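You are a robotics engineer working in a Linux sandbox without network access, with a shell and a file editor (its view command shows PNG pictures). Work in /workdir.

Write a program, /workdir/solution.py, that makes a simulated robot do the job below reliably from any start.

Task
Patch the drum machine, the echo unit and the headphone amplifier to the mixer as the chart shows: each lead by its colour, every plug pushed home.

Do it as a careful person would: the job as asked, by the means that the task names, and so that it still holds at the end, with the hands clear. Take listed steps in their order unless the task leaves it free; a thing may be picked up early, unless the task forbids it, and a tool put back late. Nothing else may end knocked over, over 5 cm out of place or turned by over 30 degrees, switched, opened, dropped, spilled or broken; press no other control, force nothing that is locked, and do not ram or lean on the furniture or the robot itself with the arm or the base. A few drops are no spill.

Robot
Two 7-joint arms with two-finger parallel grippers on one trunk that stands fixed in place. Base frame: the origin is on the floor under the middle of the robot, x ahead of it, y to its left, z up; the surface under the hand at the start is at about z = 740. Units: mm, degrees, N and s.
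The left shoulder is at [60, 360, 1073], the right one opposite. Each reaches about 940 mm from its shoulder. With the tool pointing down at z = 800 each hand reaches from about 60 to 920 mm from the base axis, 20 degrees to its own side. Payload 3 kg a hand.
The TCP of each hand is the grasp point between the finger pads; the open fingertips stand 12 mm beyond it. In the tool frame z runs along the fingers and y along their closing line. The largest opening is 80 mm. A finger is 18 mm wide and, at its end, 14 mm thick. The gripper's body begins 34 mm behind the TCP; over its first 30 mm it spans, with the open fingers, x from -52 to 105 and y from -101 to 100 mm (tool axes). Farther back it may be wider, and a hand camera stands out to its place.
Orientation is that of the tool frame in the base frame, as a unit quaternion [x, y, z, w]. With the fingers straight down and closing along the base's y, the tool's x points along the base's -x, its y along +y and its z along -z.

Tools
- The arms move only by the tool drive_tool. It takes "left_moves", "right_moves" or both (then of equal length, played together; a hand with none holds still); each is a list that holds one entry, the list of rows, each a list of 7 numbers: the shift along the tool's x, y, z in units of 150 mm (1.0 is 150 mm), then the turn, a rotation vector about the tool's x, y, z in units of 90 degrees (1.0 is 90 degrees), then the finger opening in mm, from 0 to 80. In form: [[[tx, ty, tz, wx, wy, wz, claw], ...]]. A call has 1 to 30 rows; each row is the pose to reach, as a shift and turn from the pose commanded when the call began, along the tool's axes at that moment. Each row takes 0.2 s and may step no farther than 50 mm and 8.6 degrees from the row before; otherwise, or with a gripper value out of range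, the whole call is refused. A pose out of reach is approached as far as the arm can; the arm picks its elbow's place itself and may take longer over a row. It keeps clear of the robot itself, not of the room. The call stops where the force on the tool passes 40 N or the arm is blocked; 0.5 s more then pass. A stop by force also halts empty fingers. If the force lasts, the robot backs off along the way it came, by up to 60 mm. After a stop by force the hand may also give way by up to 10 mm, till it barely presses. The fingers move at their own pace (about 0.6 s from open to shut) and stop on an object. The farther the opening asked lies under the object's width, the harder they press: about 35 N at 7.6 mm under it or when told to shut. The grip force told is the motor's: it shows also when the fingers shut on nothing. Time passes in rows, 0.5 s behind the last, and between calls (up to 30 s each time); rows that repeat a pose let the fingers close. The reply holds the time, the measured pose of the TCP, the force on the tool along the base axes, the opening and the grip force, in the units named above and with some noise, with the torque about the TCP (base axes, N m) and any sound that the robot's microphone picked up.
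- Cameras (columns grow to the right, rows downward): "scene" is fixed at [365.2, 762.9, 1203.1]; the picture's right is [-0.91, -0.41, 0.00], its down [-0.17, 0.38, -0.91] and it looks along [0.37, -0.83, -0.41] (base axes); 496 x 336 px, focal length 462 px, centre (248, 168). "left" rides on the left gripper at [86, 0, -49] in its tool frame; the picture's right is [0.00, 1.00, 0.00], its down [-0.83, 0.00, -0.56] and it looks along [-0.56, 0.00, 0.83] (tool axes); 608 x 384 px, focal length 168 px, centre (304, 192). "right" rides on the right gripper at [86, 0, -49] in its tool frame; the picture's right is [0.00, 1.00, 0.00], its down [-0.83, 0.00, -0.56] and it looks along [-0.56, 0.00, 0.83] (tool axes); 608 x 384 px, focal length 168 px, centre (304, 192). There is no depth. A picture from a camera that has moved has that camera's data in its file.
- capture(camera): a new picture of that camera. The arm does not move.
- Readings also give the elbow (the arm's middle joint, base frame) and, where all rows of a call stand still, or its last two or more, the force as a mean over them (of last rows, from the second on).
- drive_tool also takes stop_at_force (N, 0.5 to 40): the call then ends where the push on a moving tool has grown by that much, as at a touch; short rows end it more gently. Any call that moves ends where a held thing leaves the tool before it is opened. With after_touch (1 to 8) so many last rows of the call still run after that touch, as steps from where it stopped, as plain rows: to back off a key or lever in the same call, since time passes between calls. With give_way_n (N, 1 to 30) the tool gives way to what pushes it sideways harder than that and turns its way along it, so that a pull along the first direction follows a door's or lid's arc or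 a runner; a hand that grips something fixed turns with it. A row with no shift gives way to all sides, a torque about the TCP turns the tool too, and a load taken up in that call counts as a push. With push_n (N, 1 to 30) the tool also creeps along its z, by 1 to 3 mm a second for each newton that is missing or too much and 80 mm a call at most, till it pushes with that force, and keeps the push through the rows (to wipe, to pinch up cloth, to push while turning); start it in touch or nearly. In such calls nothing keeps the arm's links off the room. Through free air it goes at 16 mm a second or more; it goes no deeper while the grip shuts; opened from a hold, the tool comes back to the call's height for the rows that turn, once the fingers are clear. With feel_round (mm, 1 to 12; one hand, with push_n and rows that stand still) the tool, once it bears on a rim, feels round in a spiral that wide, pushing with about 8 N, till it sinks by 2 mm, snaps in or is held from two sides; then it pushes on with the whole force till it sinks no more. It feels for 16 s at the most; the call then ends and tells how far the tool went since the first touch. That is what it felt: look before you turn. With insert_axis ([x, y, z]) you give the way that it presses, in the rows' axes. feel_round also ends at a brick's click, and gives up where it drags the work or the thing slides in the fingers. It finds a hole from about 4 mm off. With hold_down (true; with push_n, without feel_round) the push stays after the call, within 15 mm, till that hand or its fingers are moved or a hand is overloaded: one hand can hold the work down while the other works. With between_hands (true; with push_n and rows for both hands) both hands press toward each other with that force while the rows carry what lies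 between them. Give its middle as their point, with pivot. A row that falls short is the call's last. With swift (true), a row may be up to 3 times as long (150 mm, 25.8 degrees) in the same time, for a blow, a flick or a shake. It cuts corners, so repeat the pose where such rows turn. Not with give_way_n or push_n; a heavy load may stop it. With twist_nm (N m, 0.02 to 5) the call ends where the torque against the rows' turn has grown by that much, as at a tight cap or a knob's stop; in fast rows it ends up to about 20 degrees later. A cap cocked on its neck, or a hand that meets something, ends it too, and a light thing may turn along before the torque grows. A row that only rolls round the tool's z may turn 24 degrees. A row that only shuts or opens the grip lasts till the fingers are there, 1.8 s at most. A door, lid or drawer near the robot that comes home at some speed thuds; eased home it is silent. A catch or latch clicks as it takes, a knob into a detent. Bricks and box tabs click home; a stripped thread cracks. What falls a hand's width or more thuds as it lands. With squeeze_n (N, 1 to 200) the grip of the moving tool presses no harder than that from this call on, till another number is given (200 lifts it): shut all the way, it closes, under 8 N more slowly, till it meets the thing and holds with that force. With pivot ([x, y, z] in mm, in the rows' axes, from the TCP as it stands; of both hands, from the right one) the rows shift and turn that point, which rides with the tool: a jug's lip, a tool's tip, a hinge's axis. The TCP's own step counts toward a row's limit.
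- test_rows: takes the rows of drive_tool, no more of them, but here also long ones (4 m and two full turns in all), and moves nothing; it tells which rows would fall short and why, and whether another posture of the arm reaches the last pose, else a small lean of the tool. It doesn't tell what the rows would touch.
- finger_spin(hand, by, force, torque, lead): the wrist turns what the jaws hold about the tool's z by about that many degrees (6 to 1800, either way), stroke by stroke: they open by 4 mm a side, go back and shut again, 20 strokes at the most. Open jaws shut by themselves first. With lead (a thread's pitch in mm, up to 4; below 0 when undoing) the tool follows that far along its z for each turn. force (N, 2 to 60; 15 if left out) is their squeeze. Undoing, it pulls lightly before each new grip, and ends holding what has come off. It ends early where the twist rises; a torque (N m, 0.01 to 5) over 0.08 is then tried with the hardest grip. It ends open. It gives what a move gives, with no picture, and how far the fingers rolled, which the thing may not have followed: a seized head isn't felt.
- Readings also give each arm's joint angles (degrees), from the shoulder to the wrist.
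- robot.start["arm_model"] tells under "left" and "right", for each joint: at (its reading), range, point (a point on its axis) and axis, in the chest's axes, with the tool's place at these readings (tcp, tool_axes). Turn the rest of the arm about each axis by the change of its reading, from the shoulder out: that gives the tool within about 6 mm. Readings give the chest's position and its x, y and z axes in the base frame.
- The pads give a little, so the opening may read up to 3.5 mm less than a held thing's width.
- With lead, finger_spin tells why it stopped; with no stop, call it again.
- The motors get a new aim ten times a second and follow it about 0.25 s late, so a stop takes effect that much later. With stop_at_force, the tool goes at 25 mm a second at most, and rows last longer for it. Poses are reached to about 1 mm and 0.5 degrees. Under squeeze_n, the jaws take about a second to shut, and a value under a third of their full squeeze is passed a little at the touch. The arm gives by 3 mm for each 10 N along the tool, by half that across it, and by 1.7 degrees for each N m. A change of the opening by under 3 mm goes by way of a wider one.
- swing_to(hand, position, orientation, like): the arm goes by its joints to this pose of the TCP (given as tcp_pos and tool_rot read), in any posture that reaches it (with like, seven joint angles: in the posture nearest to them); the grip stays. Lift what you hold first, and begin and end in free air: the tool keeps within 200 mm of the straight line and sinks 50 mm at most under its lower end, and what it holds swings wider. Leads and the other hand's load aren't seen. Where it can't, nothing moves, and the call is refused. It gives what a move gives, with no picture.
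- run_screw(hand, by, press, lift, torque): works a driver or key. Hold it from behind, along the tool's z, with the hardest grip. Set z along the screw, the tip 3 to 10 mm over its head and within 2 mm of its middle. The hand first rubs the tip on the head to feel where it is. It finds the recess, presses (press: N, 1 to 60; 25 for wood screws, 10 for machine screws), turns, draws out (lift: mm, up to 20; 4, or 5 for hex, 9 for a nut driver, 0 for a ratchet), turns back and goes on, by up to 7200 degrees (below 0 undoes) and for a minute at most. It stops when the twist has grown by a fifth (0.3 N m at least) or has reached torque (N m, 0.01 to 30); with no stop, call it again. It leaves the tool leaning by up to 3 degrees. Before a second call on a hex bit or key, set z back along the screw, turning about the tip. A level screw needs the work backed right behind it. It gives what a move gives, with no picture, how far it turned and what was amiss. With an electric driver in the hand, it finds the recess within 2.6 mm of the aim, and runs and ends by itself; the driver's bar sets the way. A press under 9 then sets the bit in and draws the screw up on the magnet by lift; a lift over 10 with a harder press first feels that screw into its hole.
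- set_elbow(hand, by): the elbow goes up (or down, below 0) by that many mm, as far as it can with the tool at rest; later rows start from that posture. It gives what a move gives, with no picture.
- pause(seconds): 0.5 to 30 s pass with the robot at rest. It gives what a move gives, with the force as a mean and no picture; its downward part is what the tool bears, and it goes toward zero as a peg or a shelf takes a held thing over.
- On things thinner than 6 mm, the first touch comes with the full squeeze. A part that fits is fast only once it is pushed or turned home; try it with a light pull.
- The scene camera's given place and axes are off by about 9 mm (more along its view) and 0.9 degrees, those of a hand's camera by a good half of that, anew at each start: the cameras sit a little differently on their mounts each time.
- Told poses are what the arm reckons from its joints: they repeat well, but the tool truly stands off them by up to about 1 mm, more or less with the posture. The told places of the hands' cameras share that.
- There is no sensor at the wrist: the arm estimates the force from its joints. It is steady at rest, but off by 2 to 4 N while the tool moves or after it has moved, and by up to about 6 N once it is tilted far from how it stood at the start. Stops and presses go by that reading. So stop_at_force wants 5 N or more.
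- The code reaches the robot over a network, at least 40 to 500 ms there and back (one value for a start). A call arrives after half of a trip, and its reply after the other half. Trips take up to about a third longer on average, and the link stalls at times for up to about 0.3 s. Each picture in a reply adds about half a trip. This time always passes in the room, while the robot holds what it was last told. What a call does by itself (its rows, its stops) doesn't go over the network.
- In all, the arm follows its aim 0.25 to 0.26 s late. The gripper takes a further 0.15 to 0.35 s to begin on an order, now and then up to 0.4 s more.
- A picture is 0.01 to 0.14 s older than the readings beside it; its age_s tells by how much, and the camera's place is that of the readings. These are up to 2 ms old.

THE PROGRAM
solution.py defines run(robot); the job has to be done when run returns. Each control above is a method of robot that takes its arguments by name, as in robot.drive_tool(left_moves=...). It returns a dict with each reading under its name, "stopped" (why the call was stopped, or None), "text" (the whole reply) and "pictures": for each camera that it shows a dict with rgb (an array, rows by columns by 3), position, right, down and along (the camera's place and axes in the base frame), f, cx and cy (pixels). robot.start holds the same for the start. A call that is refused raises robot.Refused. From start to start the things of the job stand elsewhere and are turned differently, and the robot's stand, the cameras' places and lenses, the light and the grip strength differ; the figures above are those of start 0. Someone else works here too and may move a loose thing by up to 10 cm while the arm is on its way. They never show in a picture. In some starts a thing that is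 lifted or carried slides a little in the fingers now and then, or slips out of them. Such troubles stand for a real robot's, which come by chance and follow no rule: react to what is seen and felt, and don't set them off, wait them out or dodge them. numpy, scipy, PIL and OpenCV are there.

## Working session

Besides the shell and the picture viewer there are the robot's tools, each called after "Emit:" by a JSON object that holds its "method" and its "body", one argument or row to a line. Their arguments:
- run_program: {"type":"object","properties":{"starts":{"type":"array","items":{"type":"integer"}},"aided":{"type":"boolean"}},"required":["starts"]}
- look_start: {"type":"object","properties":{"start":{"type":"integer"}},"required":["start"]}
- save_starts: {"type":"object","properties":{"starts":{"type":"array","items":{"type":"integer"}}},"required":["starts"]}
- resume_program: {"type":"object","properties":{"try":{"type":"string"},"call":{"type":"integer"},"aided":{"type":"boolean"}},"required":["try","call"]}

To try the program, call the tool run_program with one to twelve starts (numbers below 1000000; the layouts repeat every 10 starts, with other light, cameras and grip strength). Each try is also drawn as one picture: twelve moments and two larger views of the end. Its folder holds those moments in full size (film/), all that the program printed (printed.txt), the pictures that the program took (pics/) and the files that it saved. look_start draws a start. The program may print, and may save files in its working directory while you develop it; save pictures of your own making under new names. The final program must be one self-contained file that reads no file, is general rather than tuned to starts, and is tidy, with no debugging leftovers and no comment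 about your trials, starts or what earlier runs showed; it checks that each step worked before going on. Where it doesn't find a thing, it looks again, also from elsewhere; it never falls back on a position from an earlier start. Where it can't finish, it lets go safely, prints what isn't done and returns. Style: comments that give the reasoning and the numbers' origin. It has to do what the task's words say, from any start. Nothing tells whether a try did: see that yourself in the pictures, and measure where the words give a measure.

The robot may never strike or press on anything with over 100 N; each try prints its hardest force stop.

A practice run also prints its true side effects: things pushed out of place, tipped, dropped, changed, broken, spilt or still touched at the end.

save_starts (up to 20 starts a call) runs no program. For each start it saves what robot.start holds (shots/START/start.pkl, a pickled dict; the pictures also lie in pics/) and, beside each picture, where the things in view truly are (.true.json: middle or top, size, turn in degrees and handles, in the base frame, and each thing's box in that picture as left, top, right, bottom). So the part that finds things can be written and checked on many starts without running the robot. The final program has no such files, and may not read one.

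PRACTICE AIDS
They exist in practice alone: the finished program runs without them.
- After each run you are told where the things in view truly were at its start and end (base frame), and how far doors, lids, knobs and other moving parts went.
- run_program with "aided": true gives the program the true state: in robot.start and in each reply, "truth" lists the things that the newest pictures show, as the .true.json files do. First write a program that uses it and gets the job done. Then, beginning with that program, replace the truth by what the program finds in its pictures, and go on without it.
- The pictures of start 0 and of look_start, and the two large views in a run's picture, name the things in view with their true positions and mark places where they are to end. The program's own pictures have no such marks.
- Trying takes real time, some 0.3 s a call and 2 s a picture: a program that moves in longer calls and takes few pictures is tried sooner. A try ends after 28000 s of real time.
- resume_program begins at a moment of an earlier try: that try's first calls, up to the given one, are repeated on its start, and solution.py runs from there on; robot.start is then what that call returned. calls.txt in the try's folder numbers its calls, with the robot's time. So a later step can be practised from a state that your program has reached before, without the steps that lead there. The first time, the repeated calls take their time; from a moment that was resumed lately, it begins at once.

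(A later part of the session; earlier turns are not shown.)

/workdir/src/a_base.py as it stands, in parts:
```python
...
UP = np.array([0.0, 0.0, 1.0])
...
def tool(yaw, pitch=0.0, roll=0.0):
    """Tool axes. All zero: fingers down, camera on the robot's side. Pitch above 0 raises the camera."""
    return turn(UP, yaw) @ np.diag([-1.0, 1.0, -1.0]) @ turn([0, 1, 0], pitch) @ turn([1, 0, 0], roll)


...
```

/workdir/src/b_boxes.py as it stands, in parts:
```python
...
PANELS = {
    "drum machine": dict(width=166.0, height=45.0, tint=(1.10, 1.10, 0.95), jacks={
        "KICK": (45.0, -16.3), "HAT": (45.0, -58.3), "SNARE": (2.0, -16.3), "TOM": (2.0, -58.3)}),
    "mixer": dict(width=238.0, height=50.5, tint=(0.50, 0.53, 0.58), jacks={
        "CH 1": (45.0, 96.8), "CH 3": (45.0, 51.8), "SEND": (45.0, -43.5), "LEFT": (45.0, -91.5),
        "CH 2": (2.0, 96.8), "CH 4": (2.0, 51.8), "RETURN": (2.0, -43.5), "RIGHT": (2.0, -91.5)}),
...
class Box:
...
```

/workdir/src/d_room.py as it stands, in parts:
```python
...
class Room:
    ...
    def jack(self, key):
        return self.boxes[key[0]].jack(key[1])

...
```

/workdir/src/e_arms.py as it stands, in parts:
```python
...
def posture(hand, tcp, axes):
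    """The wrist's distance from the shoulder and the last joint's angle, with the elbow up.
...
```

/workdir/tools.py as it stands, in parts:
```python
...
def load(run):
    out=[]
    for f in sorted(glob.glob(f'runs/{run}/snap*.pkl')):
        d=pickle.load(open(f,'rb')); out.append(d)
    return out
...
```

```bash
cd /workdir; cat src/g_job.py
```

```text
# ---------------------------------------------------------------- the job

# The chart, back row of jacks first: the hand leans over the front row to reach it.
PATCH = {
    "yellow": (("drum machine", "HAT"), ("mixer", "CH 3")),
    "red": (("drum machine", "KICK"), ("mixer", "CH 1")),
    "green": (("drum machine", "TOM"), ("mixer", "CH 4")),
    "orange": (("drum machine", "SNARE"), ("mixer", "CH 2")),
    "blue": (("echo unit", "IN"), ("mixer", "SEND")),
    "purple": (("echo unit", "OUT"), ("mixer", "RETURN")),
    "pink": (("headphone amp", "LEFT"), ("mixer", "LEFT")),
    "black": (("headphone amp", "RIGHT"), ("mixer", "RIGHT")),
}

# Poses (x, y, z, yaw, pitch, roll) for the left and the right hand that show the desk from many sides.
SURVEY = [
    ((680, 260, 900, 0, 15, 0), (680, -240, 900, 0, 15, 0)),
    ((690, 90, 900, 0, 15, 0), (690, -420, 900, 0, 15, 0)),
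    ((790, 240, 900, 0, 0, 0), (790, -260, 900, 0, 0, 0)),
    ((720, 150, 880, -80, 10, 0), (720, -330, 880, 80, 10, 0)),
    ((700, 230, 920, 60, 10, -15), (700, -300, 920, -60, 10, 15)),
    ((640, 150, 860, 0, -15, 0), (640, -300, 860, 0, -15, 0)),
    ((740, 30, 930, 0, 0, 0), (740, -450, 930, 0, 0, 0)),
    ((740, 350, 930, 0, 0, 0), (740, -130, 930, 0, 0, 0)),
]
CRUISE = DESK + 240.0  # over the loops of plugged leads
LEAN = 22.0            # of the hand as it plugs in: the cable passes the palm, the camera clears the knobs
HOLD = 19.0            # from the barrel's face back to the TCP: the fingertips end 4.5 mm over the panel
TIP_UP = 12.0          # of a plug that is handed over


def within_reach(hand, tcp, axes):
    """The pose, drawn toward the shoulder as far as need be."""
    tcp = np.array(tcp, float)
    while posture(hand, tcp, axes)[0] > 710:
        tcp += 5 * unit([60 - tcp[0], 360 * SIDE[hand] - tcp[1], 0])
    return tcp, axes


class Job:
    def __init__(self, robot):
        self.arms = Arms(robot)
        self.room = None

    # ------------------------------------------------------------ getting about

    def route(self, hand, tcp, axes, height=CRUISE):
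        """Up, across and down."""
        here, now = self.arms.pose(hand)
        corners = [within_reach(hand, [*here[:2], max(here[2], height)], now),
                   within_reach(hand, [*tcp[:2], max(tcp[2], height)], axes)]
        return corners + [(np.array(tcp, float), axes)]

    def travel(self, hand, tcp, axes, height=CRUISE):
        self.arms.follow({hand: self.route(hand, tcp, axes, height)})

    def parking(self, hand):
        return self.route(hand, [480.0, 450 * SIDE[hand], 1080.0], tool(0))

    def park(self, hand):
        self.arms.follow({hand: self.parking(hand)})

    # ------------------------------------------------------------ looking

    def survey(self):
        views = []
        for poses in SURVEY:
            self.arms.follow({hand: [(np.array(p[:3], float), tool(*p[3:]))] for hand, p in zip(HANDS, poses)})
            views += [self.arms.look(hand) for hand in HANDS]
        boxes = find_boxes([views[2], views[1]])
        if len(boxes) < len(PANELS):
            boxes = {**find_boxes([views[i] for i in (0, 3, 12, 13, 15)]), **boxes}
        if len(boxes) < len(PANELS):
            raise Trouble("not all four boxes were found")
        self.arms.mounts, self.arms.whites, boxes = calibrate(views, boxes)
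        for view in views:
            view.white = self.arms.whites[view.hand]
        chart = find_chart([views[i] for i in (2, 3, 4, 5, 12, 15)], boxes)
        if chart is None:
            raise Trouble("the chart was not found")
        self.room = Room(boxes, chart, find_desk_edge([views[i] for i in (0, 1, 2, 3, 10, 11)], boxes))
        self.arms.follow({hand: self.parking(hand) for hand in HANDS})

    def loose_plugs(self, views, colour, low, high):
        plugs = find_plugs(views, self.room.boxes, colour, low, high)
        return [p for p in plugs if self.room.chart.distance(p.middle) > 3
                and all(np.linalg.norm(p.middle - self.room.jack(key) - BARREL * UP) > 22 for key in self.room.plugged)]

    def scan(self, hand, places):
        """Look down at the desk from these poses of the TCP."""
        views = []
        self.arms.opening[hand] = 80.0
        for place in places:
            self.travel(hand, *within_reach(hand, place, tool(0)), place[2] if views else CRUISE)
            views.append(self.arms.look(hand))
        return views

    def search(self, hand, colour, jack, tethered, wide):
        """The loose plugs of a colour and the views that show them: first where the lead is likely to lie."""
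        side, low, top = SIDE[hand], DESK + 180, LYING + 20
        ys = jack[1] + side * np.array([240, 130] if tethered else [270, 160, 30, -110])
        views = self.scan(hand, [(790, y, low) for y in ys])
        plugs = self.loose_plugs(views, colour, (self.room.edge, min(ys) - 130, LYING), (980, max(ys) + 130, top))
        if wide or not plugs:
            ys = jack[1] + side * np.array([-200, -70, 60, 190, 320])
            views += self.scan(hand, [(660, y, CRUISE) for y in ys] + [(780, y, CRUISE) for y in ys[::-2]])
            reach = 300 if tethered else 420
            plugs = self.loose_plugs(views, colour, (self.room.edge - 20, jack[1] - reach, LYING),
                                     (980, jack[1] + reach, DESK + 100))
        if not plugs:
            raise Trouble(f"no loose {colour} plug in sight")
        return plugs, views

    # ------------------------------------------------------------ a lead under a box

    def trapping_box(self, views, colour, plugs):
        """The box that stands on this lead, and how far from its back the cable goes in; or None."""
        depths = np.arange(0.0, 90)
        for box, side in itertools.product(self.room.boxes.values(), (-1, 1)):
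            beyond = [side * box.local(p.middle)[1] > box.half[1] + 10 for p in plugs[:2]]
            if sum(beyond) != 1:
                continue
            wall = np.array([[box.place(box.half[0] - d, side * (box.half[1] + out)) for d in depths] for out in (4, 6)])
            wall[..., 2] = DESK + 2
            shown = agreed(seen_in(views, self.room.boxes, colour, [colour_maps(v)[colour] for v in views], wall)).mean(0)
            # Short of the foot's middle, 12 mm in, a cable slides out by itself.
            if shown.max() > 0.3 and shown.argmax() > 8:
                return box, depths[shown.argmax()]
        return None

    def step_off(self, hand, box, depth):
        """Lift the box's back by a plug that is home in it, set it down clear of the cable, and slide it back."""
        arms = self.arms
        handles = [key for key in self.room.plugged if key[0] == box.name]
        if not handles:
            raise Trouble(f"the {box.name} stands on a lead and has no plug to lift it by")
        key = max(handles, key=lambda key: box.panel["jacks"][key[1]][0])
        axes, ahead = tool(box.yaw, -LEAN), heading(box.yaw)
        tcp = self.room.jack(key) + HOLD * UP
        arms.opening[hand] = 26.0
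        self.travel(hand, tcp + 40 * UP - 45 * ahead, axes)
        arms.follow({hand: [(tcp + 8 * UP - 22 * ahead, axes), (tcp, axes)]}, step=8)
        if not 9.3 < arms.grip(hand, 0) < 12.8:
            raise Trouble("the standing plug was missed")
        self.mark("handle", hand)
        # The front feet stay on the desk.
        way = min(depth + 4, box.corners()[:, 0].min() - self.room.edge) * ahead
        try:
            arms.follow({hand: [(tcp + 17 * UP, axes)]}, step=5)
            self.mark("lifted", hand)
            arms.follow({hand: [(tcp + 17 * UP - way, axes)]}, step=5)
            self.mark("shifted", hand)
            arms.follow({hand: [(tcp - way, axes), (tcp - 0.25 * way, axes)]}, step=5)
            arms.feel(hand, -10 * UP, 15)
            self.mark("back", hand)
        finally:
            box.middle[:2] += (arms.pose(hand)[0] - tcp)[:2]
            self.let_go(hand)

    # ------------------------------------------------------------ taking a plug from the desk

    def rake(self, hand, start, axes, shift):
        arms = self.arms
        arms.opening[hand] = 0.0
        self.travel(hand, *within_reach(hand, start - 24 * axes[:, 2], axes))
        arms.feel(hand, start - arms.pose(hand)[0], 6, step=1.5)
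        end = arms.pose(hand)[0] + shift + 0.5 * UP
        arms.move(hand, end, axes, step=8)
        self.mark("raked", hand)
        arms.follow({hand: [(end - 12 * unit(shift) + 3 * UP, axes), within_reach(hand, end + 60 * UP, axes)]}, step=14)

    def take(self, hand, colour, grasp, clutter):
        """Look at the plug from close by and grip its barrel; returns the plug in the tool's axes."""
        arms = self.arms
        arms.opening[hand] = grasp.opening
        self.travel(hand, *within_reach(hand, grasp.tcp - 105 * grasp.axes[:, 2], grasp.axes))
        views = [arms.look(hand)]
        arms.move(hand, *within_reach(hand, grasp.tcp - 42 * grasp.axes[:, 2], grasp.axes))
        views.append(arms.look(hand))
        low, high = grasp.plug.middle - [18, 18, 10], grasp.plug.middle + [18, 18, 10]
        plugs = self.loose_plugs(views, colour, np.maximum(low, [0, -np.inf, LYING]), high)
        plan = plugs and choose_grasp(self.room, hand, plugs[0], clutter)
        if not plan:
            raise Trouble(f"the {colour} plug is not as it seemed from afar")
        grasp = plan[1]
        arms.opening[hand] = grasp.opening
        arms.follow({hand: [within_reach(hand, grasp.tcp - 42 * grasp.axes[:, 2], grasp.axes)]})
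        arms.move(hand, grasp.tcp - 14 * grasp.axes[:, 2], step=12)
        arms.feel(hand, grasp.tcp - arms.pose(hand)[0], 12)
        # The pads give a little: the 12 mm barrel reads 11.
        if not 9.3 < arms.grip(hand, 0) < 12.8:
            arms.grip(hand, grasp.opening)
            raise Trouble(f"the fingers did not shut on the {colour} barrel alone")
        self.mark("taken", hand)
        arms.move(hand, arms.pose(hand)[0] + 20 * UP, step=10)
        return grasp.held

    # ------------------------------------------------------------ turning it in the hand

    def regrip(self, hand, held, place):
        """A plug from the desk lies across the fingers. The other hand holds its pin while this one
        comes again from behind. The pin is turned a quarter in between, so that each hand's closing
        centres it in one direction."""
        arms, helper, side = self.arms, OTHER[hand], SIDE[hand]
        yaw = -102 * side
        plug = Plug(place, -tool(yaw, 90 - TIP_UP)[:, 2])
        slant = np.degrees(np.arctan2(held.axis[0], held.axis[2]))
        # The helper's camera keeps to the side where the first hand's camera is not.
        if slant < 0:
            showing, holding = tool(yaw, -90 - TIP_UP - slant), tool(yaw, 90 - TIP_UP)
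        else:
            showing, holding = tool(yaw + 180, 90 + TIP_UP - slant), tool(yaw + 180, TIP_UP - 90)
        turned, taking = tool(yaw, 90 - TIP_UP) @ turn(UP, -90 * side), tool(yaw + 180, 90 + TIP_UP - LEAN)
        shown = place - showing @ held.middle
        here, now = arms.pose(hand)
        # The cable stays behind the boxes until it hangs free.
        behind = self.room.back() + 45
        rise = [(max(here[0], behind), here[1], max(here[2], DESK + 120)), (behind, shown[1], shown[2])]
        arms.follow({hand: [within_reach(hand, p, now) for p in rise] + [(shown, showing)]})
        arms.opening[helper] = 30.0
        arms.follow({helper: [(plug.at(150), holding), (plug.at(80), holding)]})
        if arms.width(hand) < 9.3:
            raise Trouble("the plug slipped out")
        plug.middle = arms.pose(hand)[0] + arms.pose(hand)[1] @ held.middle
        self.mark("shown", hand, helper)
        # If the fingers shut on the barrel's edge, the plug sticks out farther than thought.
        for gap in (2.5, 6.0, 10.0):
            arms.move(helper, plug.at(BARREL + 12 + gap), holding, step=14)
            arms.settle(helper, plug.at(BARREL + 12 + gap), holding)
            if arms.grip(helper, 0) < 6:
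                break
            arms.grip(helper, 30)
        if not 1.2 < arms.width(helper) < 6:
            raise Trouble("the second hand missed the pin")
        arms.grip(hand, 40)
        self.mark("vise", hand, helper)
        vise, clear = arms.pose(helper)[0], plug.at(-95) + 110 * UP
        arms.follow({hand: [within_reach(hand, *pose) for pose in (
            (shown - 45 * showing[:, 2], showing), (clear, showing), (clear, taking))]})
        arms.move(helper, vise, turned)
        tcp = arms.pose(helper)[0] - (12 + max(gap - 2, 2.5) + HOLD) * plug.axis
        arms.move(hand, *within_reach(hand, tcp + 40 * taking[:, 0] - 35 * taking[:, 2], taking))
        self.mark("behind", hand, helper)
        arms.move(hand, tcp, taking, step=10)
        arms.settle(hand, tcp, taking)
        if not 9.3 < arms.grip(hand, 0) < 12.8:
            raise Trouble("the plug was not taken back")
        arms.grip(helper, 30)
        self.mark("retaken", hand, helper)
        arms.move(helper, vise + 60 * plug.axis, step=20)
        arms.follow({helper: [(vise + 150 * plug.axis, turned)] + self.parking(helper)[-1:]})

    # ------------------------------------------------------------ plugging in

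    def carry(self, hand, key, landing):
        """Bring the plug over its jack, pin down. A free end comes down at landing on the way."""
        box, jack, here = self.room.boxes[key[0]], self.room.jack(key), self.arms.pose(hand)[0]
        axes, ahead = tool(box.yaw, -LEAN), heading(box.yaw)
        if landing is None:
            corners = [[*(jack - 30 * ahead)[:2], here[2] - 30]]
        else:
            # The cable hangs some 45 mm behind the fingers, and its end touches down with the hand 240 mm up.
            x, y = (landing - 45 * ahead)[:2]
            corners = [(here[0], y, here[2]), (x, y, here[2]), (x, y, DESK + 240)]
        corners.append(jack + (HOLD + PIN + 47) * UP - 30 * ahead)
        self.arms.follow({hand: [within_reach(hand, p, axes) for p in corners]}, step=24)

    def aim(self, hand, key):
        """Find the hole from right over it; returns it and the tool's axes."""
        arms, box = self.arms, self.room.boxes[key[0]]
        for yaw in (0, 14, -14):
            axes, jack = tool(box.yaw + yaw, -LEAN), self.room.jack(key)
            arms.move(hand, jack + (HOLD + PIN + 22) * UP, axes, step=16)
            hole = centre_jack(arms.look(hand), jack, 9.0)
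            if hole is not None:
                box.middle += hole - jack
                return hole, axes
        raise Trouble(f"{key[1]} of the {key[0]} is not in sight")

    def push_home(self, hand, hole, axes):
        """Lower the pin into the hole and push until it snaps; False if it does not find the hole."""
        arms = self.arms

        def short():
            return arms.pose(hand)[0][2] - hole[2] - HOLD

        def snapped(reply):
            self.mark("push", hand, reply=reply, hole=hole)
            return "snap" in reply["text"]

        arms.settle(hand, hole + (HOLD + PIN + 9) * UP, axes, 0.4)
        home = snapped(arms.feel(hand, -(short() - 7) * UP, 8))
        if short() > 10 and not home:
            down = list(map(float, -UP @ axes))
            home = snapped(arms.drive({hand: [arms.pose(hand)] * 2}, push_n=16, feel_round=6, insert_axis=down))
            if short() > 10 and not home:
                return False
        # The jack snaps at about 10 N.
        home = snapped(arms.feel(hand, -(max(short(), 0) + 8) * UP, 18)) or home
        if not home:
            # The fingertips may have met the panel first: take the barrel higher up.
            arms.grip(hand, 18)
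            arms.move(hand, arms.pose(hand)[0] + 6 * UP, step=4)
            home = arms.grip(hand, 0) > 9.3 and snapped(arms.feel(hand, -16 * UP, 25))
        return home

    def let_go(self, hand):
        arms = self.arms
        tcp, axes = arms.pose(hand)
        arms.grip(hand, 20)
        arms.move(hand, tcp - 30 * axes[:, 2], step=10)
        arms.move(hand, tcp - 130 * axes[:, 2])

    def mark(self, *args, **more):
        pass

    # ------------------------------------------------------------ lead by lead

    def near_hand(self, colour):
        outer, inner = PATCH[colour]
        return "left" if self.room.jack(outer)[1] > self.room.jack(inner)[1] else "right"

    def open_ends(self, colour):
        return [key for key in PATCH[colour] if key not in self.room.plugged]

    def plug_one(self, colour, wide):
        """Put one more plug of this lead in, or clear the way for it."""
        room, hand, ends = self.room, self.near_hand(colour), self.open_ends(colour)
        side, key, tethered = SIDE[hand], ends[0], len(ends) == 1
        anchor = room.jack(next((k for k in PATCH[colour] if k not in ends), key))
        plugs, views = self.search(hand, colour, anchor, tethered, wide)
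        trap = not tethered and self.trapping_box(views, colour, plugs)
        if trap:
            return self.step_off(hand, *trap)
        clutter = clutter_measure(views, room.boxes, colour)
        plans = [choose_grasp(room, hand, plug, clutter) for plug in plugs]
        plans = [(cost + 10 * (1 - grasp.plug.score), grasp) for cost, grasp in filter(None, plans)]
        self.mark("plans", plugs=plugs, plans=plans)
        if not plans:
            stroke = choose_stroke(room, hand, plugs[:2])
            if stroke is None:
                raise Trouble(f"the {colour} plug lies where the hand cannot get at it")
            return self.rake(hand, *stroke)
        landing = choose_landing(room, hand, anchor, clutter, side * np.array([70, 40, 50, 60, 80, 90, 100]))
        self.resting = landing
        held = self.take(hand, colour, min(plans, key=lambda plan: plan[0])[1], clutter)
        if tethered:
            place = np.array([min(anchor[0] + 20, 710), np.clip(anchor[1] - side * 70, -300, 300), DESK + 290])
        else:
            place = np.array([750.0, 200 * side, DESK + 360])
        for _ in range(2):
            self.regrip(hand, held, place)
            self.carry(hand, key, None if tethered else landing)
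            self.mark("hover", hand)
            if self.push_home(hand, *self.aim(hand, key)):
                room.plugged[key] = colour
                self.let_go(hand)
                self.mark("left", hand)
                return None
            self.arms.move(hand, self.arms.pose(hand)[0] + 60 * UP, step=10)
            axis = turn([0, 1, 0], LEAN) @ UP
            held = Plug((HOLD - BARREL) * axis, axis)
        raise Trouble(f"the {colour} plug did not go into {key[1]}")

    def holds(self, hand):
        return self.arms.opening[hand] == 0 and self.arms.width(hand) > 1.2

    def recover(self):
        """Lay down whatever is held, and bring both hands clear."""
        arms = self.arms
        holders = [hand for hand in HANDS if self.holds(hand)]
        keeper = max(holders, key=arms.width) if holders else None
        for hand in sorted(HANDS, key=lambda hand: hand == keeper):
            try:
                if hand == keeper:
                    x, y = self.resting[:2]
                    self.travel(hand, *within_reach(hand, [x, y, DESK + 70], tool(90 * SIDE[hand])), CRUISE)
                arms.grip(hand, max(arms.width(hand) + 10, 30) if arms.width(hand) < 60 else 80)
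                tcp, axes = arms.pose(hand)
                arms.move(hand, *within_reach(hand, tcp - 70 * axes[:, 2], axes), step=14)
                self.park(hand)
            except Trouble as trouble:
                print(f"The {hand} hand was held up on its way clear: {trouble}")
                arms.grip(hand, 40)

    def patch(self, colour):
        wide = False
        for _ in range(8):
            if not self.open_ends(colour):
                break
            try:
                self.plug_one(colour, wide)
                wide = False
            except Trouble as trouble:
                print(f"{colour} lead: {trouble}")
                self.mark("trouble", *HANDS)
                self.recover()
                wide = True
        self.park(self.near_hand(colour))


def run(robot):
    job = Job(robot)
    job.survey()
    for colour in PATCH:
        job.patch(colour)
```

```bash
cd /workdir; cat z_dev.py exp.py build.sh dev.py sv.py tr.py t12.py kin.py mont.py
```

```text
# ======== development hooks
import pickle, time, traceback
np.set_printoptions(precision=1, suppress=True, linewidth=200)
N = [0]
_look = Arms.look
def dump(name, obj):
    pickle.dump(obj, open(name, "wb"))
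def vstate(v):
    return dict(rgb=v.rgb.astype(np.uint8), f=v.f, centre=v.centre, told_eye=v.told_eye, told_axes=v.told_axes, hand=v.hand, tcp=v.tcp,
                tool=v.tool, opening=v.opening, white=v.white, eye=v.eye, axes=v.axes)
def look(self, hand, tag=""):
    v = _look(self, hand); N[0] += 1
    import sys
    tag = tag or sys._getframe(1).f_code.co_name.strip("<>")
    v.truth = self.told.get("truth"); v.name = f"v{N[0]:03d}_{hand[0]}_{tag}"
    dump(v.name + ".pkl", dict(vstate(v), truth=v.truth, told={k: x for k, x in self.told.items() if k not in ("pictures", "arm_model", "truth", "text")}))
    return v
Arms.look = look
def scene(self, tag):
    p = self.arms.note(self.arms.robot.capture(camera="scene"))["pictures"]["scene"]
    cv2.imwrite(f"s{N[0]:03d}_{tag}.png", np.asarray(p["rgb"])[..., ::-1])
def mark(self, tag, *hands, **more):
    T = f"t={self.arms.told['t']:.0f} c={CALLS[0]}"
    if tag == "plans":
        print("  plugs", *[f"{p.middle} b{bearing(p.axis):.0f} z{p.axis[2]:.2f} s{p.score:.2f};" for p in more["plugs"]], "plans", *[f"{c:.1f} {g.tcp} {lean_and_yaw('left', g.axes).round()};" for c, g in more["plans"]], T)
        return
    if tag == "push":
        r = more["reply"]; h = hands[0]
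        print("  push", self.arms.pose(h)[0] - more["hole"] - HOLD * UP, r[h + "_ft_force"], (r["stopped"] or "")[:60], "SNAP" if "snap" in r["text"] else "", T)
        return
    if tag in MARKS:
        for h in hands:
            v = self.arms.look(h, tag)
            near = [t for t in (v.truth or []) if "jack plug" in t["name"] and np.linalg.norm(np.array(t["centre"]) - v.tcp) < 35]
            print(f"  [{v.name} {T} w={self.arms.width(h):.1f} F={self.arms.told[h + '_ft_force']}]", *[((np.array(t["centre"]) - v.tcp) @ v.tool, t["yaw"], t["tilt"]) for t in near])
    if tag in SCENES:
        scene(self, tag)
CALLS = [0]
_note = Arms.note
def note(self, reply):
    CALLS[0] += 1
    if "heard" in reply["text"]:
        w = reply["text"][reply["text"].index("heard"):].split("\n")[0]
        if "snap" not in w: print("  !", w, reply["t"])
    return _note(self, reply)
Arms.note = note
_plug_one = Job.plug_one
def plug_one(self, colour, wide):
    print(f"== {colour} {self.open_ends(colour)[0][1]} wide={wide} t={self.arms.told['t']:.0f} c={CALLS[0]} v={N[0]}")
    dump(f"state{CALLS[0]:04d}.pkl", state(self))
    return _plug_one(self, colour, wide)
Job.plug_one = plug_one
def state(job):
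    r = job.room
    return dict(boxes={n: (b.middle.tolist(), float(b.yaw)) for n, b in r.boxes.items()}, chart=(r.chart.foot.tolist(), float(r.chart.yaw)), edge=float(r.edge), plugged=dict(r.plugged),
                mounts={h: m.tolist() for h, m in job.arms.mounts.items()}, whites={h: m.tolist() for h, m in job.arms.whites.items()}, opening={h: float(o) for h, o in job.arms.opening.items()})
def restore(job, d):
    job.room = Room({n: Box(n, *p) for n, p in d["boxes"].items()}, Chart(*d["chart"]), d["edge"]); job.room.plugged = d["plugged"]
    job.arms.mounts = {h: np.array(m) for h, m in d["mounts"].items()}; job.arms.whites = {h: np.array(m, np.float32) for h, m in d["whites"].items()}; job.arms.opening = d["opening"]
for _n in ("step_off", "rake", "carry"):
    def _w(self, *a, _f=getattr(Job, _n), _n=_n):
        print("  " + _n, *[x.name if isinstance(x, Box) else x[:, 2] if getattr(x, "shape", 0) == (3, 3) else x for x in a])
        return _f(self, *a)
    setattr(Job, _n, _w)
Job.mark = mark
def saveroom(job):
    r = job.room
    dump("room.pkl", dict(boxes={n: (b.middle, b.yaw) for n, b in r.boxes.items()}, chart=(r.chart.foot, r.chart.yaw), edge=r.edge, mounts=job.arms.mounts, whites=job.arms.whites))
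MARKS = "trouble left lifted shifted back raked".split(); SCENES = "trouble hover left lifted shifted back raked".split()
def run(robot):
    job = Job(robot); job.survey(); saveroom(job)
    for colour in PATCH:
        job.patch(colour)
    print("OPEN", [k for c in PATCH for k in job.open_ends(c)], job.arms.told["t"])
#!/bin/bash
cd /workdir
if [ "$1" = dev ]; then cat src/*.py z_dev.py exp.py > solution.py; else cat src/*.py > solution.py; fi
python -m py_compile solution.py && wc -l solution.py
import glob,pickle,time
exec(''.join(open(f).read() for f in sorted(glob.glob('src/*.py'))))
np.set_printoptions(precision=2,suppress=True,linewidth=170)
def mkview(d,mount=None):
    h=d['cam']; s=d['state']
    return View(d['pic'],h,np.array(s[h+'_tcp_pos']),Rotation.from_quat(s[h+'_tool_rot']).as_matrix(),s[h+'_grip_width'],np.zeros(6) if mount is None else mount[h])
def loadviews(run,mount=None):
    return [mkview(d,mount) for d in (pickle.load(open(f,'rb')) for f in sorted(glob.glob(f'runs/{run}/snap*.pkl'))) if d['cam']!='scene']
def save(f,rgb): cv2.imwrite(f,np.ascontiguousarray(np.clip(rgb,0,255).astype(np.uint8)[...,::-1]))
def ortho(v,z,x0,x1,y0,y1,s=1.,im=None):
    return v.sample(v.rgb if im is None else im,grid(np.arange(x1,x0,-s),np.arange(y1,y0,-s),[z])[:,:,0])
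def survey(s):
    cal=pickle.load(open('cal.pkl','rb'))[s]
    V=loadviews(f'004_start{s}',cal[0])
    for v in V: v.white=cal[2][v.hand]
    return V,{n:Box(n,*p) for n,p in cal[1].items()}
def truths(s):
    import json
    T={}
    for f in glob.glob(f'shots/{s}/pics/*.true.json'):
        for t in json.load(open(f))['things']:
            if 'jack plug' in t['name']: T.setdefault(t['name'].split()[0],set()).add(tuple(t['centre']))
    return T
def lv(run,pat):
    out=[]
    for f in sorted(glob.glob(glob.glob(f'runs/{run}*')[0]+f'/{pat}*.pkl')):
        d=pickle.load(open(f,'rb')); v=View.__new__(View); v.__dict__.update(d); v.rgb=v.rgb.astype(np.float32); v.grey=v.rgb.mean(2); v.cache={}; v.name=f.split('/')[-1][:-4]; out.append(v)
    return out
def lroom(run):
    d=pickle.load(open(glob.glob(f'runs/{run}*')[0]+'/room.pkl','rb'))
    R=Room({n:Box(n,*p) for n,p in d['boxes'].items()},Chart(*d['chart']),d['edge']); R.mounts=d['mounts']; return R
def sheet(ims,cols,f='v/a.png',scale=1.):
    ims=[cv2.resize(np.ascontiguousarray(i,np.float32),None,fx=scale,fy=scale,interpolation=cv2.INTER_CUBIC if scale>1 else cv2.INTER_AREA) for i in ims]
    ims+=[np.zeros_like(ims[0])]*(-len(ims)%cols)
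    save(f,np.concatenate([np.concatenate(ims[i:i+cols],1) for i in range(0,len(ims),cols)],0))
# sv.py run cols scale [x0,y0,x1,y1] numbers...
exec(open('dev.py').read())
import sys
run,cols,scale=sys.argv[1],int(sys.argv[2]),float(sys.argv[3]); a=sys.argv[4:]; box=(0,0,608,384)
if ',' in a[0]: box=tuple(map(int,a[0].split(','))); a=a[1:]
ims=[]
for n in a:
    for v in lv(run,f'v{int(n):03d}' if n.isdigit() else 'v*'+n):
        im=v.rgb[box[1]:box[3],box[0]:box[2]].copy(); cv2.putText(im,v.name[1:],(2,12),0,0.45,(255,255,0),1); ims.append(im)
sheet(ims,cols,scale=scale)
import sys,re,glob,os
# condensed log: one line per plug_one
OK=(['p','S'],['p','S','p'],['S','p'])
for d in sorted(glob.glob(f'runs/{sys.argv[1]}*')):
    f=d+'/log.txt' if os.path.exists(d+'/log.txt') else d+'/printed.txt'
    out=[];cur=None
    for l in open(f):
        l=l.rstrip()
        if l.startswith('=='):
            m=re.match(r'== (\w+) (.*) wide=(\w)\w+ t=(\d+) c=(\d+) v=(\d+)',l); cur=[f'{m[1][:3]}>{m[2]} c{m[5]} v{m[6]}']; out.append(cur)
        elif cur is None: continue
        elif l.startswith('  push'): cur.append('S' if 'SNAP' in l else 'p')
        elif l.startswith(('  rake','  step_off')): cur.append(l.split()[0])
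        elif l.startswith('  !'): cur.append(l.strip()[:40])
        elif not l.startswith(' '): cur.append(l.split(': ',1)[-1][:75])
    print(d, 'clean:',sum(c[1:] in OK for c in out))
    bad=[' '.join(c) for c in out if c[1:] not in OK]
    for b in bad[:int(sys.argv[2]) if len(sys.argv)>2 else 99]: print('   ',b[:200])
exec(open('dev.py').read())
D=pickle.load(open('plugs.pkl','rb')); cal=pickle.load(open('cal.pkl','rb'))
for s in (0,4,5,7,8,9):
    R=Room({n:Box(n,*p) for n,p in cal[s][1].items()},Chart(*D[s]['chart']),541); o=[]; t=time.time()
    J=Job.__new__(Job); J.room=R
    for c,(j1,j2) in PATCH.items():
        h=J.near_hand(c); r=[]
        P=[Plug(*p) for p in sorted(D[s][c],key=lambda p:-SIDE[h]*p[0][1])]
        G=[choose_grasp(R,h,p,lambda *g:0) for p in P]
        r=[f'{g[0]:.1f}' if g else '-' for g in G]
        if not any(G): r=[str([k.round().tolist() for k in (choose_stroke(R,h,P) or [])[::2]])]
        L=choose_landing(R,h,R.jack(j1),lambda *g:0,SIDE[h]*np.array([70,40,50,60,80,90,100]))
        o.append(c[:3]+' '+'/'.join(r)+f' L{abs(bearing(L-R.jack(j1))):.0f}'); R.plugged[j1]=R.plugged[j2]=c
    print(s,'|'.join(o),round(time.time()-t))
import numpy as np,pickle
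from scipy.spatial.transform import Rotation as Rot
from lib0 import *
st=pickle.load(open('shots/0/start.pkl','rb'))
def rodr(a,t):
    K=np.array([[0,-a[2],a[1]],[a[2],0,-a[0]],[-a[1],a[0],0]]); return np.eye(3)+np.sin(t)*K+(1-np.cos(t))*K@K
class Arm:
    def __init__(s,st,h):
        m=st['arm_model'][h]; c=np.array(st['chest position']); s.q0=np.radians(m['at']); s.lim=np.radians(m['range'])
        s.P=np.array(m['point'])+c; s.A=np.array([unit(a) for a in m['axis']]); s.t=np.array(m['tcp'])+c; s.R=np.array(m['tool_axes']).T
    def fk(s,q):
        R=np.eye(3);t=np.zeros(3);P=[];A=[]
        for i in range(7):
            p=R@s.P[i]+t;a=R@s.A[i];P.append(p);A.append(a)
            Q=rodr(a,q[i]-s.q0[i]);R=Q@R;t=Q@(t-p)+p
        return R@s.t+t,R@s.R,np.array(P),np.array(A)
if __name__=='__main__':
    for h in('left','right'):
        a=Arm(st,h); p,R,P,A=a.fk(np.zeros(7)); print(h,p,R,P,A,sep='\n')
    print(ori(0,0,-80))
import sys,cv2,numpy as np
def mont(out,files,scale=1,cols=2):
    ims=[cv2.imread(f) for f in files]
    ims=[cv2.resize(i,None,fx=scale,fy=scale,interpolation=cv2.INTER_CUBIC) for i in ims]
    h=max(i.shape[0] for i in ims);w=max(i.shape[1] for i in ims)
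    rows=(len(ims)+cols-1)//cols
    M=np.zeros((rows*h,cols*w,3),np.uint8)
    for k,i in enumerate(ims):
        M[(k//cols)*h:(k//cols)*h+i.shape[0],(k%cols)*w:(k%cols)*w+i.shape[1]]=i
    cv2.imwrite(out,M)
if __name__=='__main__':
    mont(sys.argv[1],sys.argv[4:],float(sys.argv[2]),int(sys.argv[3]))
```

```bash
cd /workdir; ls runs; ls runs/013_start1 | head -80; python tr.py 013 8; cat start0/pics/000_left.json
```

```text
002_start0
003_start0
004_start0
004_start1
004_start2
004_start3
004_start4
004_start5
004_start6
004_start7
004_start8
004_start9
005_start0
006_start0
007_start0
008_start0
009_start0
010_start0
011_start0
012_start8
013_start0
013_start1
013_start4
013_start6
013_start7
013_start8
calls.txt
film
film.png
pics
printed.txt
room.pkl
s022_hover.png
s024_left.png
s028_hover.png
s030_left.png
s035_lifted.png
s036_shifted.png
s037_back.png
s042_lifted.png
s043_shifted.png
s044_back.png
s049_lifted.png
s050_shifted.png
s051_back.png
s057_hover.png
s062_trouble.png
s076_hover.png
s081_trouble.png
s095_hover.png
s100_trouble.png
s114_hover.png
s119_trouble.png
s133_hover.png
s138_trouble.png
s144_hover.png
s146_left.png
s150_hover.png
s153_trouble.png
s159_hover.png
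s161_left.png
s165_hover.png
s168_trouble.png
s176_trouble.png
s190_trouble.png
s204_trouble.png
s218_trouble.png
s232_trouble.png
s246_trouble.png
s260_trouble.png
s274_trouble.png
s282_trouble.png
s296_trouble.png
s310_trouble.png
s324_trouble.png
s338_trouble.png
s352_trouble.png
s366_trouble.png
s380_trouble.png
s388_trouble.png
s402_trouble.png
s416_trouble.png
s430_trouble.png
s444_trouble.png
s458_trouble.png
s472_trouble.png
s486_trouble.png
s494_trouble.png
s508_trouble.png
s522_trouble.png
s536_trouble.png
s550_trouble.png
s564_trouble.png
s578_trouble.png
s592_trouble.png
solution.py
state0025.pkl
state0074.pkl
state0128.pkl
state0152.pkl
state0176.pkl
state0200.pkl
state0261.pkl
state0330.pkl
state0407.pkl
state0480.pkl
runs/013_start0 clean: 2
    yel>HAT c25 v16 the yellow plug lies where the hand cannot get at it
    yel>HAT c42 v22 rake stopped in row 2 (left hand): the force on the tool passed its limit at 40 
    red>KICK c209 v59 the left hand fell short of [776.  14. 920.] the left hand fell short of [785. 106. 990.]
    red>KICK c225 v64 the left hand fell short of [790. 387. 920.] the left hand fell short of [ 785.  109. 1016.]
    red>KICK c235 v66 the left hand fell short of [790. 387. 920.] the left hand fell short of [ 784.  112. 1035.]
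    red>KICK c245 v68 the left hand fell short of [776.  14. 920.] the left hand fell short of [786. 107. 990.]
    red>KICK c261 v73 the left hand fell short of [790. 387. 920.] the left hand fell short of [ 785.  110. 1017.]
    red>KICK c271 v75 the left hand fell short of [790. 387. 920.] the left hand fell short of [ 785.  114. 1039.]
runs/013_start1 clean: 4
    red>KICK c128 v30 step_off
    red>KICK c152 v37 step_off
    red>KICK c176 v44 step_off
    red>KICK c200 v51 KICK of the drum machine is not in sight
    red>KICK c261 v62 KICK of the drum machine is not in sight
    red>KICK c330 v81 KICK of the drum machine is not in sight ! heard: thud 676.6
    red>KICK c407 v100 KICK of the drum machine is not in sight
    red>KICK c480 v119 KICK of the drum machine is not in sight ! heard: thud, thud, thud 926.2
runs/013_start4 clean: 12
    gre>TOM c242 v44 rake the left hand fell short of [869. 287. 768.]
    gre>TOM c264 v50 rake stopped in row 8 (left hand): the arm was blocked (forearm on something out
    ora>SNARE c420 v86 p S the left hand fell short of [664. 223. 832.]
    blu>SEND c599 v117 p S the right hand fell short of [672. -49. 836.]
    pin>LEFT c824 v146 p S the right hand fell short of [669. -96. 838.]
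    bla>RIGHT c928 v161 the black plug is not as it seemed from afar
    bla>RIGHT c945 v167 the right hand fell short of [780. -95. 980.] the right hand fell short of [ 780. -111. 1050.]
    bla>RIGHT c973 v178 the right hand fell short of [780. -95. 980.] the right hand fell short of [ 781. -109. 1051.]
runs/013_start6 clean: 7
    yel>CH 3 c76 v24 rake
    gre>CH 4 c295 v55 p p p p S p
    blu>IN c479 v76 the fingers did not shut on the blue barrel alone
    blu>IN c505 v84 the fingers did not shut on the blue barrel alone
    blu>IN c547 v100 the fingers did not shut on the blue barrel alone
    blu>IN c589 v116 the fingers did not shut on the blue barrel alone
    blu>IN c631 v132 the fingers did not shut on the blue barrel alone
    blu>IN c673 v148 the fingers did not shut on the blue barrel alone
runs/013_start7 clean: 8
    yel>CH 3 c74 v24 rake
    gre>CH 4 c296 v55 rake
    blu>IN c458 v78 the left hand fell short of [ 744. -174. 1106.]
    blu>IN c490 v86 the left hand fell short of [ 745. -174. 1105.]
    blu>IN c538 v102 the left hand fell short of [ 744. -175. 1105.]
    blu>IN c586 v118 the left hand fell short of [ 745. -174. 1105.]
    blu>IN c634 v134 the left hand fell short of [ 745. -174. 1106.]
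    blu>IN c682 v150 the right hand fell short of [ 760. -202. 1109.]
runs/013_start8 clean: 8
    yel>CH 3 c76 v24 the left hand fell short of [ 761.    3. 1037.]
    blu>IN c484 v86 the left hand fell short of [ 744. -174. 1106.]
    blu>IN c516 v94 step_off the headphone amp stands on a lead and has no plug to lift it by
    blu>IN c549 v108 step_off the headphone amp stands on a lead and has no plug to lift it by
    blu>IN c582 v122 step_off the headphone amp stands on a lead and has no plug to lift it by
    blu>IN c615 v136 step_off the headphone amp stands on a lead and has no plug to lift it by
    blu>IN c648 v150 step_off the headphone amp stands on a lead and has no plug to lift it by
    blu>IN c681 v164 step_off the headphone amp stands on a lead and has no plug to lift it by
{"position": [503.3, 196.9, 1055.8], "right": [-0.0029, 1.0, 0.0024], "down": [0.8274, 0.0011, 0.5616], "along": [0.5616, 0.0036, -0.8274], "f": 168.3, "cx": 304.0, "cy": 192.0, "age_s": 0.115}
```

View /workdir/start0/pics/000_scene.png

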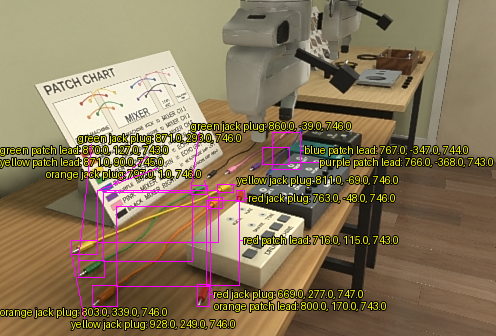

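```bash
cd /workdir; grep -h "push" runs/013_start4/printed.txt | cut -c1-110 | head -24; echo; grep -A9 "== green CH 4" runs/013_start6/printed.txt | cut -c1-130; echo; grep -A6 -m2 "step_off" runs/013_start1/printed.txt | cut -c1-150; sed -n 130,136p runs/013_start1/calls.txt | cut -c1-200
```

```text
  push [ 1.4 -0.3  9. ] [2.4, -1.4, 4.9]   t=125 c=77
  push [ 1.4 -0.4 -0.4] [-3.7, -1.0, 19.5]  SNAP t=127 c=78
  push [ 1.6 -0.1  8.1] [4.4, -1.6, 3.0]   t=217 c=131
  push [ 1.7  0.  -0.3] [-0.3, 1.1, 18.4]  SNAP t=219 c=132
  push [ 1.7 -0.3 13.1] [1.7, -0.5, 3.0] stopped in row 9 (left hand): the force on the tool changed   t=318 c
  push [ 2.6 -0.4  0.4] [2.0, -2.2, 1.1] stopped in row 2 (left hand): it sank and bears again, or is SNAP t=3
  push [ 2.6 -0.4  0.3] [-3.5, -0.6, 15.1]   t=322 c=189
  push [-0.6 -0.6 13.4] [0.0, 0.0, 3.2] stopped in row 9 (left hand): the force on the tool changed   t=407 c=
  push [ 2.   0.  -0.4] [-0.5, -3.2, 2.9] stopped in row 2 (left hand): it sank and bears again, or is SNAP t=
  push [ 2.  -0.1 -0.4] [-5.3, 0.0, 18.0]   t=412 c=236
  push [ 1.3  0.2 10.4] [4.9, -4.0, 1.4] stopped in row 9 (left hand): the force on the tool changed   t=657 c
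  push [1.  0.1 2.7] [0.5, -2.8, 1.4] stopped in row 2 (left hand): it sank and bears again, or is SNAP t=661 
  push [0.8 0.1 2.7] [0.8, -1.0, 0.4] stopped in row 6 (left hand): the force on the tool changed   t=663 c=36
  push [1.3 0.1 8.9] [4.5, -3.0, 2.6]   t=744 c=413
  push [ 1.4 -0.2 -1.3] [-0.3, 2.8, 15.0]  SNAP t=747 c=414
  push [1.8 0.  9.7] [4.1, -0.3, 4.1]   t=850 c=473
  push [ 1.8 -0.1 -0.3] [1.9, -0.9, 16.3]  SNAP t=853 c=474
  push [ 1.  -0.6  9.8] [5.0, 0.6, 3.4]   t=969 c=538
  push [ 1.  -0.6  0.2] [1.5, -2.1, 2.0] stopped in row 9 (left hand): the force on the tool changed  SNAP t=9
  push [ 0.7 -0.5  9.5] [0.2, -2.0, 4.7]   t=1069 c=593
  push [ 0.9 -0.9 -0.2] [1.8, 0.4, 0.7] stopped in row 9 (right hand): the force on the tool changed SNAP t=10
  push [ 0.1 -0.7  8.6] [2.4, 0.8, 4.2]   t=1159 c=645
  push [ 0.3 -0.7 -1. ] [-2.2, -2.5, 17.5]  SNAP t=1161 c=646
  push [ 1.8 -0.8  8.3] [2.3, 1.2, 3.4]   t=1274 c=709

== green CH 4 wide=False t=549 c=295 v=55
  plugs [702.  272.3 753. ] b124 z-0.44 s0.98; plans 2.6 [701.7 273.8 758. ] [-29.  -9.   0. 115.]; t=555 c=299
  carry left ('mixer', 'CH 4') None
  push [0.  0.1 9.1] [-1.4, -0.2, 3.5]   t=633 c=339
  push [ 0.  -0.1  9.1] [-0.8, 0.4, 1.3] stopped in row 7 (left hand): the force on the tool changed   t=635 c=340
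  push [-0.5 -0.9  5.8] [-3.9, 1.6, 14.6]   t=642 c=344
  carry left ('mixer', 'CH 4') None
  push [ 0.1  0.1 14.4] [0.0, 0.6, -0.4] stopped in row 9 (left hand): the force on the tool changed   t=689 c=370
  push [-2.3 -1.   0.5] [0.2, -2.0, 0.4] stopped in row 2 (left hand): it sank and bears again, or is SNAP t=694 c=371
  push [-2.3 -1.1  0.5] [-0.3, -1.3, 1.4] stopped in row 5 (left hand): the force on the tool changed   t=696 c=372

  step_off left drum machine 33.0
  [v035_l_lifted t=240 c=140 w=11.2 F=[-1.9, 2.3, -10.0]] (array([ 3.3, -0.6,  7.9]), -88.0, 0)
  [v036_l_shifted t=243 c=143 w=11.2 F=[1.0, -0.9, -8.4]] (array([ 3.2, -0.2,  7.6]), -89.0, 1)
  [v037_l_back t=248 c=147 w=11.2 F=[-5.1, 0.0, 12.5]] (array([ 3.3, -0.2,  8.1]), -88.0, 1)
== red KICK wide=False t=252 c=152 v=37
  step_off left drum machine 24.0
  [v042_l_lifted t=273 c=164 w=11.2 F=[-2.0, 2.3, -10.6]] (array([2.7, 0. , 7.9]), -88.0, 0)
  [v043_l_shifted t=275 c=167 w=11.2 F=[3.7, -3.1, -8.2]] (array([ 2.1, -0.2,  7.7]), -89.0, 1)
  [v044_l_back t=279 c=171 w=11.2 F=[-4.4, 0.2, 13.1]] (array([ 2.5, -0.3,  8.4]), -88.0, 0)
== red KICK wide=False t=284 c=176 v=44
  step_off left drum machine 13.0
  [v049_l_lifted t=305 c=188 w=11.2 F=[-1.7, 2.1, -11.2]] (array([ 2. , -0.5,  8.1]), -88.0, 0)
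130 223.2 s capture
131 225.2 s drive_tool
132 225.3 s capture
133 227.3 s drive_tool
134 227.4 s capture
135 229.2 s drive_tool
136 229.3 s capture
```

```bash
cd /workdir; cat > t16.py <<'E'
exec(open('dev.py').read())
cal=pickle.load(open('cal.pkl','rb'))
for s in range(10):
    B={n:Box(n,*p) for n,p in cal[s][1].items()}; b=B['drum machine']
    tcp=b.jack('HAT')+20*UP
    print(s,[(B[n].middle[:2].round().tolist(),round(B[n].yaw)) for n in PANELS], round(posture('right',tcp,tool(b.yaw,-22))[0]))
E
python t16.py; cat t14.py; python sv.py 013_start1 2 0.9 31 32 35 36
```

```text
0 [([659.0, 136.0], -4), ([642.0, -103.0], -3), ([662.0, -287.0], -4), ([663.0, -398.0], -5)] 637
1 [([648.0, 122.0], 1), ([640.0, -101.0], 0), ([647.0, -288.0], 2), ([652.0, -388.0], 5)] 624
2 [([653.0, 184.0], -8), ([644.0, -58.0], -3), ([653.0, -245.0], -3), ([651.0, -341.0], -2)] 660
3 [([654.0, 223.0], -1), ([655.0, -7.0], 1), ([652.0, -190.0], 1), ([663.0, -290.0], -2)] 690
4 [([666.0, 236.0], -3), ([642.0, -3.0], -5), ([634.0, -186.0], 0), ([647.0, -300.0], 0)] 707
5 [([644.0, 93.0], -2), ([656.0, -148.0], -2), ([652.0, -336.0], -2), ([642.0, -433.0], -3)] 601
6 [([657.0, 136.0], -8), ([654.0, -104.0], 1), ([635.0, -287.0], 4), ([653.0, -394.0], -8)] 634
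7 [([645.0, 76.0], 4), ([640.0, -152.0], 0), ([640.0, -340.0], 0), ([638.0, -449.0], 4)] 597
8 [([640.0, 133.0], -5), ([640.0, -101.0], 0), ([674.0, -282.0], 1), ([638.0, -397.0], -2)] 620
9 [([634.0, 91.0], 2), ([642.0, -148.0], 0), ([648.0, -336.0], 3), ([652.0, -437.0], -3)] 595
exec(open('dev.py').read())
import sys
np.set_printoptions(precision=0)
for a in sys.argv[1:]:
    run,n=a.split(':'); v=lv(run,f'v{int(n):03d}')[0]; t=v.told
    for h in HANDS:
        p=np.array(t[h+'_tcp_pos']); R=Rotation.from_quat(t[h+'_tool_rot']).as_matrix()
        print(a,v.name[5:] if h=='left' else '',h[0],p,lean_and_yaw(h,R),'q',np.array(t[h+'_joint angles']),'elb',np.array(t[h+'_elbow']),np.array(posture(h,p,R)))
```

View /workdir/v/a.png

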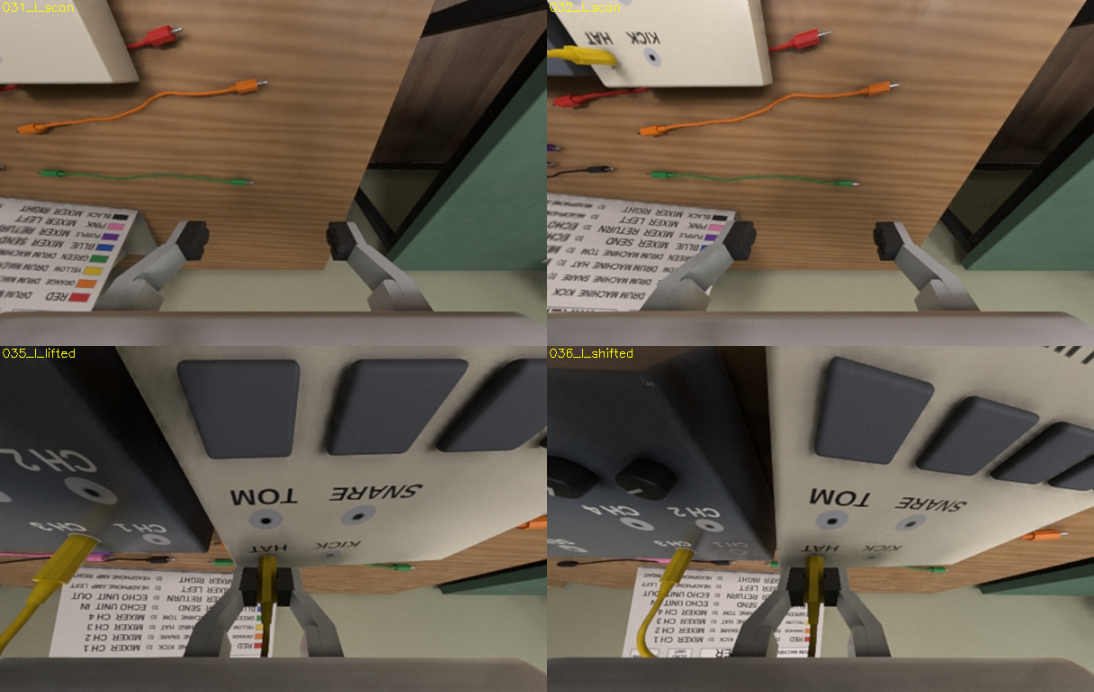

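```bash
cd /workdir; grep -B5 -A2 "forearm" runs/013_start4/printed.txt | cut -c1-260; echo; grep -A8 -m1 "== black RIGHT" runs/013_start4/printed.txt | cut -c1-300 | head -3; grep -A4 "c=928" runs/013_start4/printed.txt | cut -c1-300; ls runs/013_start4 | grep -E "v1(6[0-9])|s05|s04"; python sv.py 013_start4 2 0.9 162 163 164 165
```

```text
  [v049_l_trouble t=449 c=254 w=0.0 F=[5.9, -4.3, 2.1]]
  [v050_r_trouble t=449 c=254 w=29.5 F=[0.4, 0.9, -0.8]]
== green TOM wide=True t=466 c=264 v=50
  plugs [872.1  30.4 746. ] b-99 z0.00 s0.93; [930.2 357.  746. ] b80 z0.00 s0.84; plans t=497 c=288
  rake left [932.8 275.2 752. ] [ 0.6 -0.1 -0.8] [-68.8  12.6   0. ]
green lead: stopped in row 8 (left hand): the arm was blocked (forearm on something outside); the commanded pose is now the measured one
  [v063_l_trouble t=522 c=292 w=0.0 F=[0.4, -2.6, 0.2]]
  [v064_r_trouble t=522 c=292 w=39.5 F=[-0.3, 1.4, 0.1]]

== black RIGHT wide=False t=1578 c=875 v=153
  plugs [870.  -75.6 746. ] b93 z0.00 s0.93; [ 886.3 -409.2  746. ] b-87 z0.00 s0.90; [ 716.  -342.1  762.7] b-103 z-0.96 s0.78; plans 8.4 [867.7 -79.1 758.1] [  36.  -18.    0. -113.]; 5.4 [ 884.5 -406.4  758.1] [-27. -14.   0. 110.]; t=1589 c=883
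  carry right ('headphone amp', 'RIGHT') [ 612.7 -501.9  785.3]
== black RIGHT wide=False t=1675 c=928 v=161
  plugs [ 831.  -655.1  757. ] b75 z-0.39 s0.67; plans 6.5 [ 830.7 -654.1  759.8] [-21.  -6.   0.  84.]; t=1680 c=932
black lead: the black plug is not as it seemed from afar
  [v166_l_trouble t=1688 c=936 w=29.5 F=[1.5, -0.4, -1.6]]
  [v167_r_trouble t=1688 c=936 w=26.5 F=[0.7, 1.3, -0.3]]
s042_hover.png
s044_left.png
s050_trouble.png
v160_r_aim.pkl
v161_r_left.pkl
v162_r_scan.pkl
v163_r_scan.pkl
v164_r_take.pkl
v165_r_take.pkl
v166_l_trouble.pkl
v167_r_trouble.pkl
v168_r_scan.pkl
v169_r_scan.pkl
```

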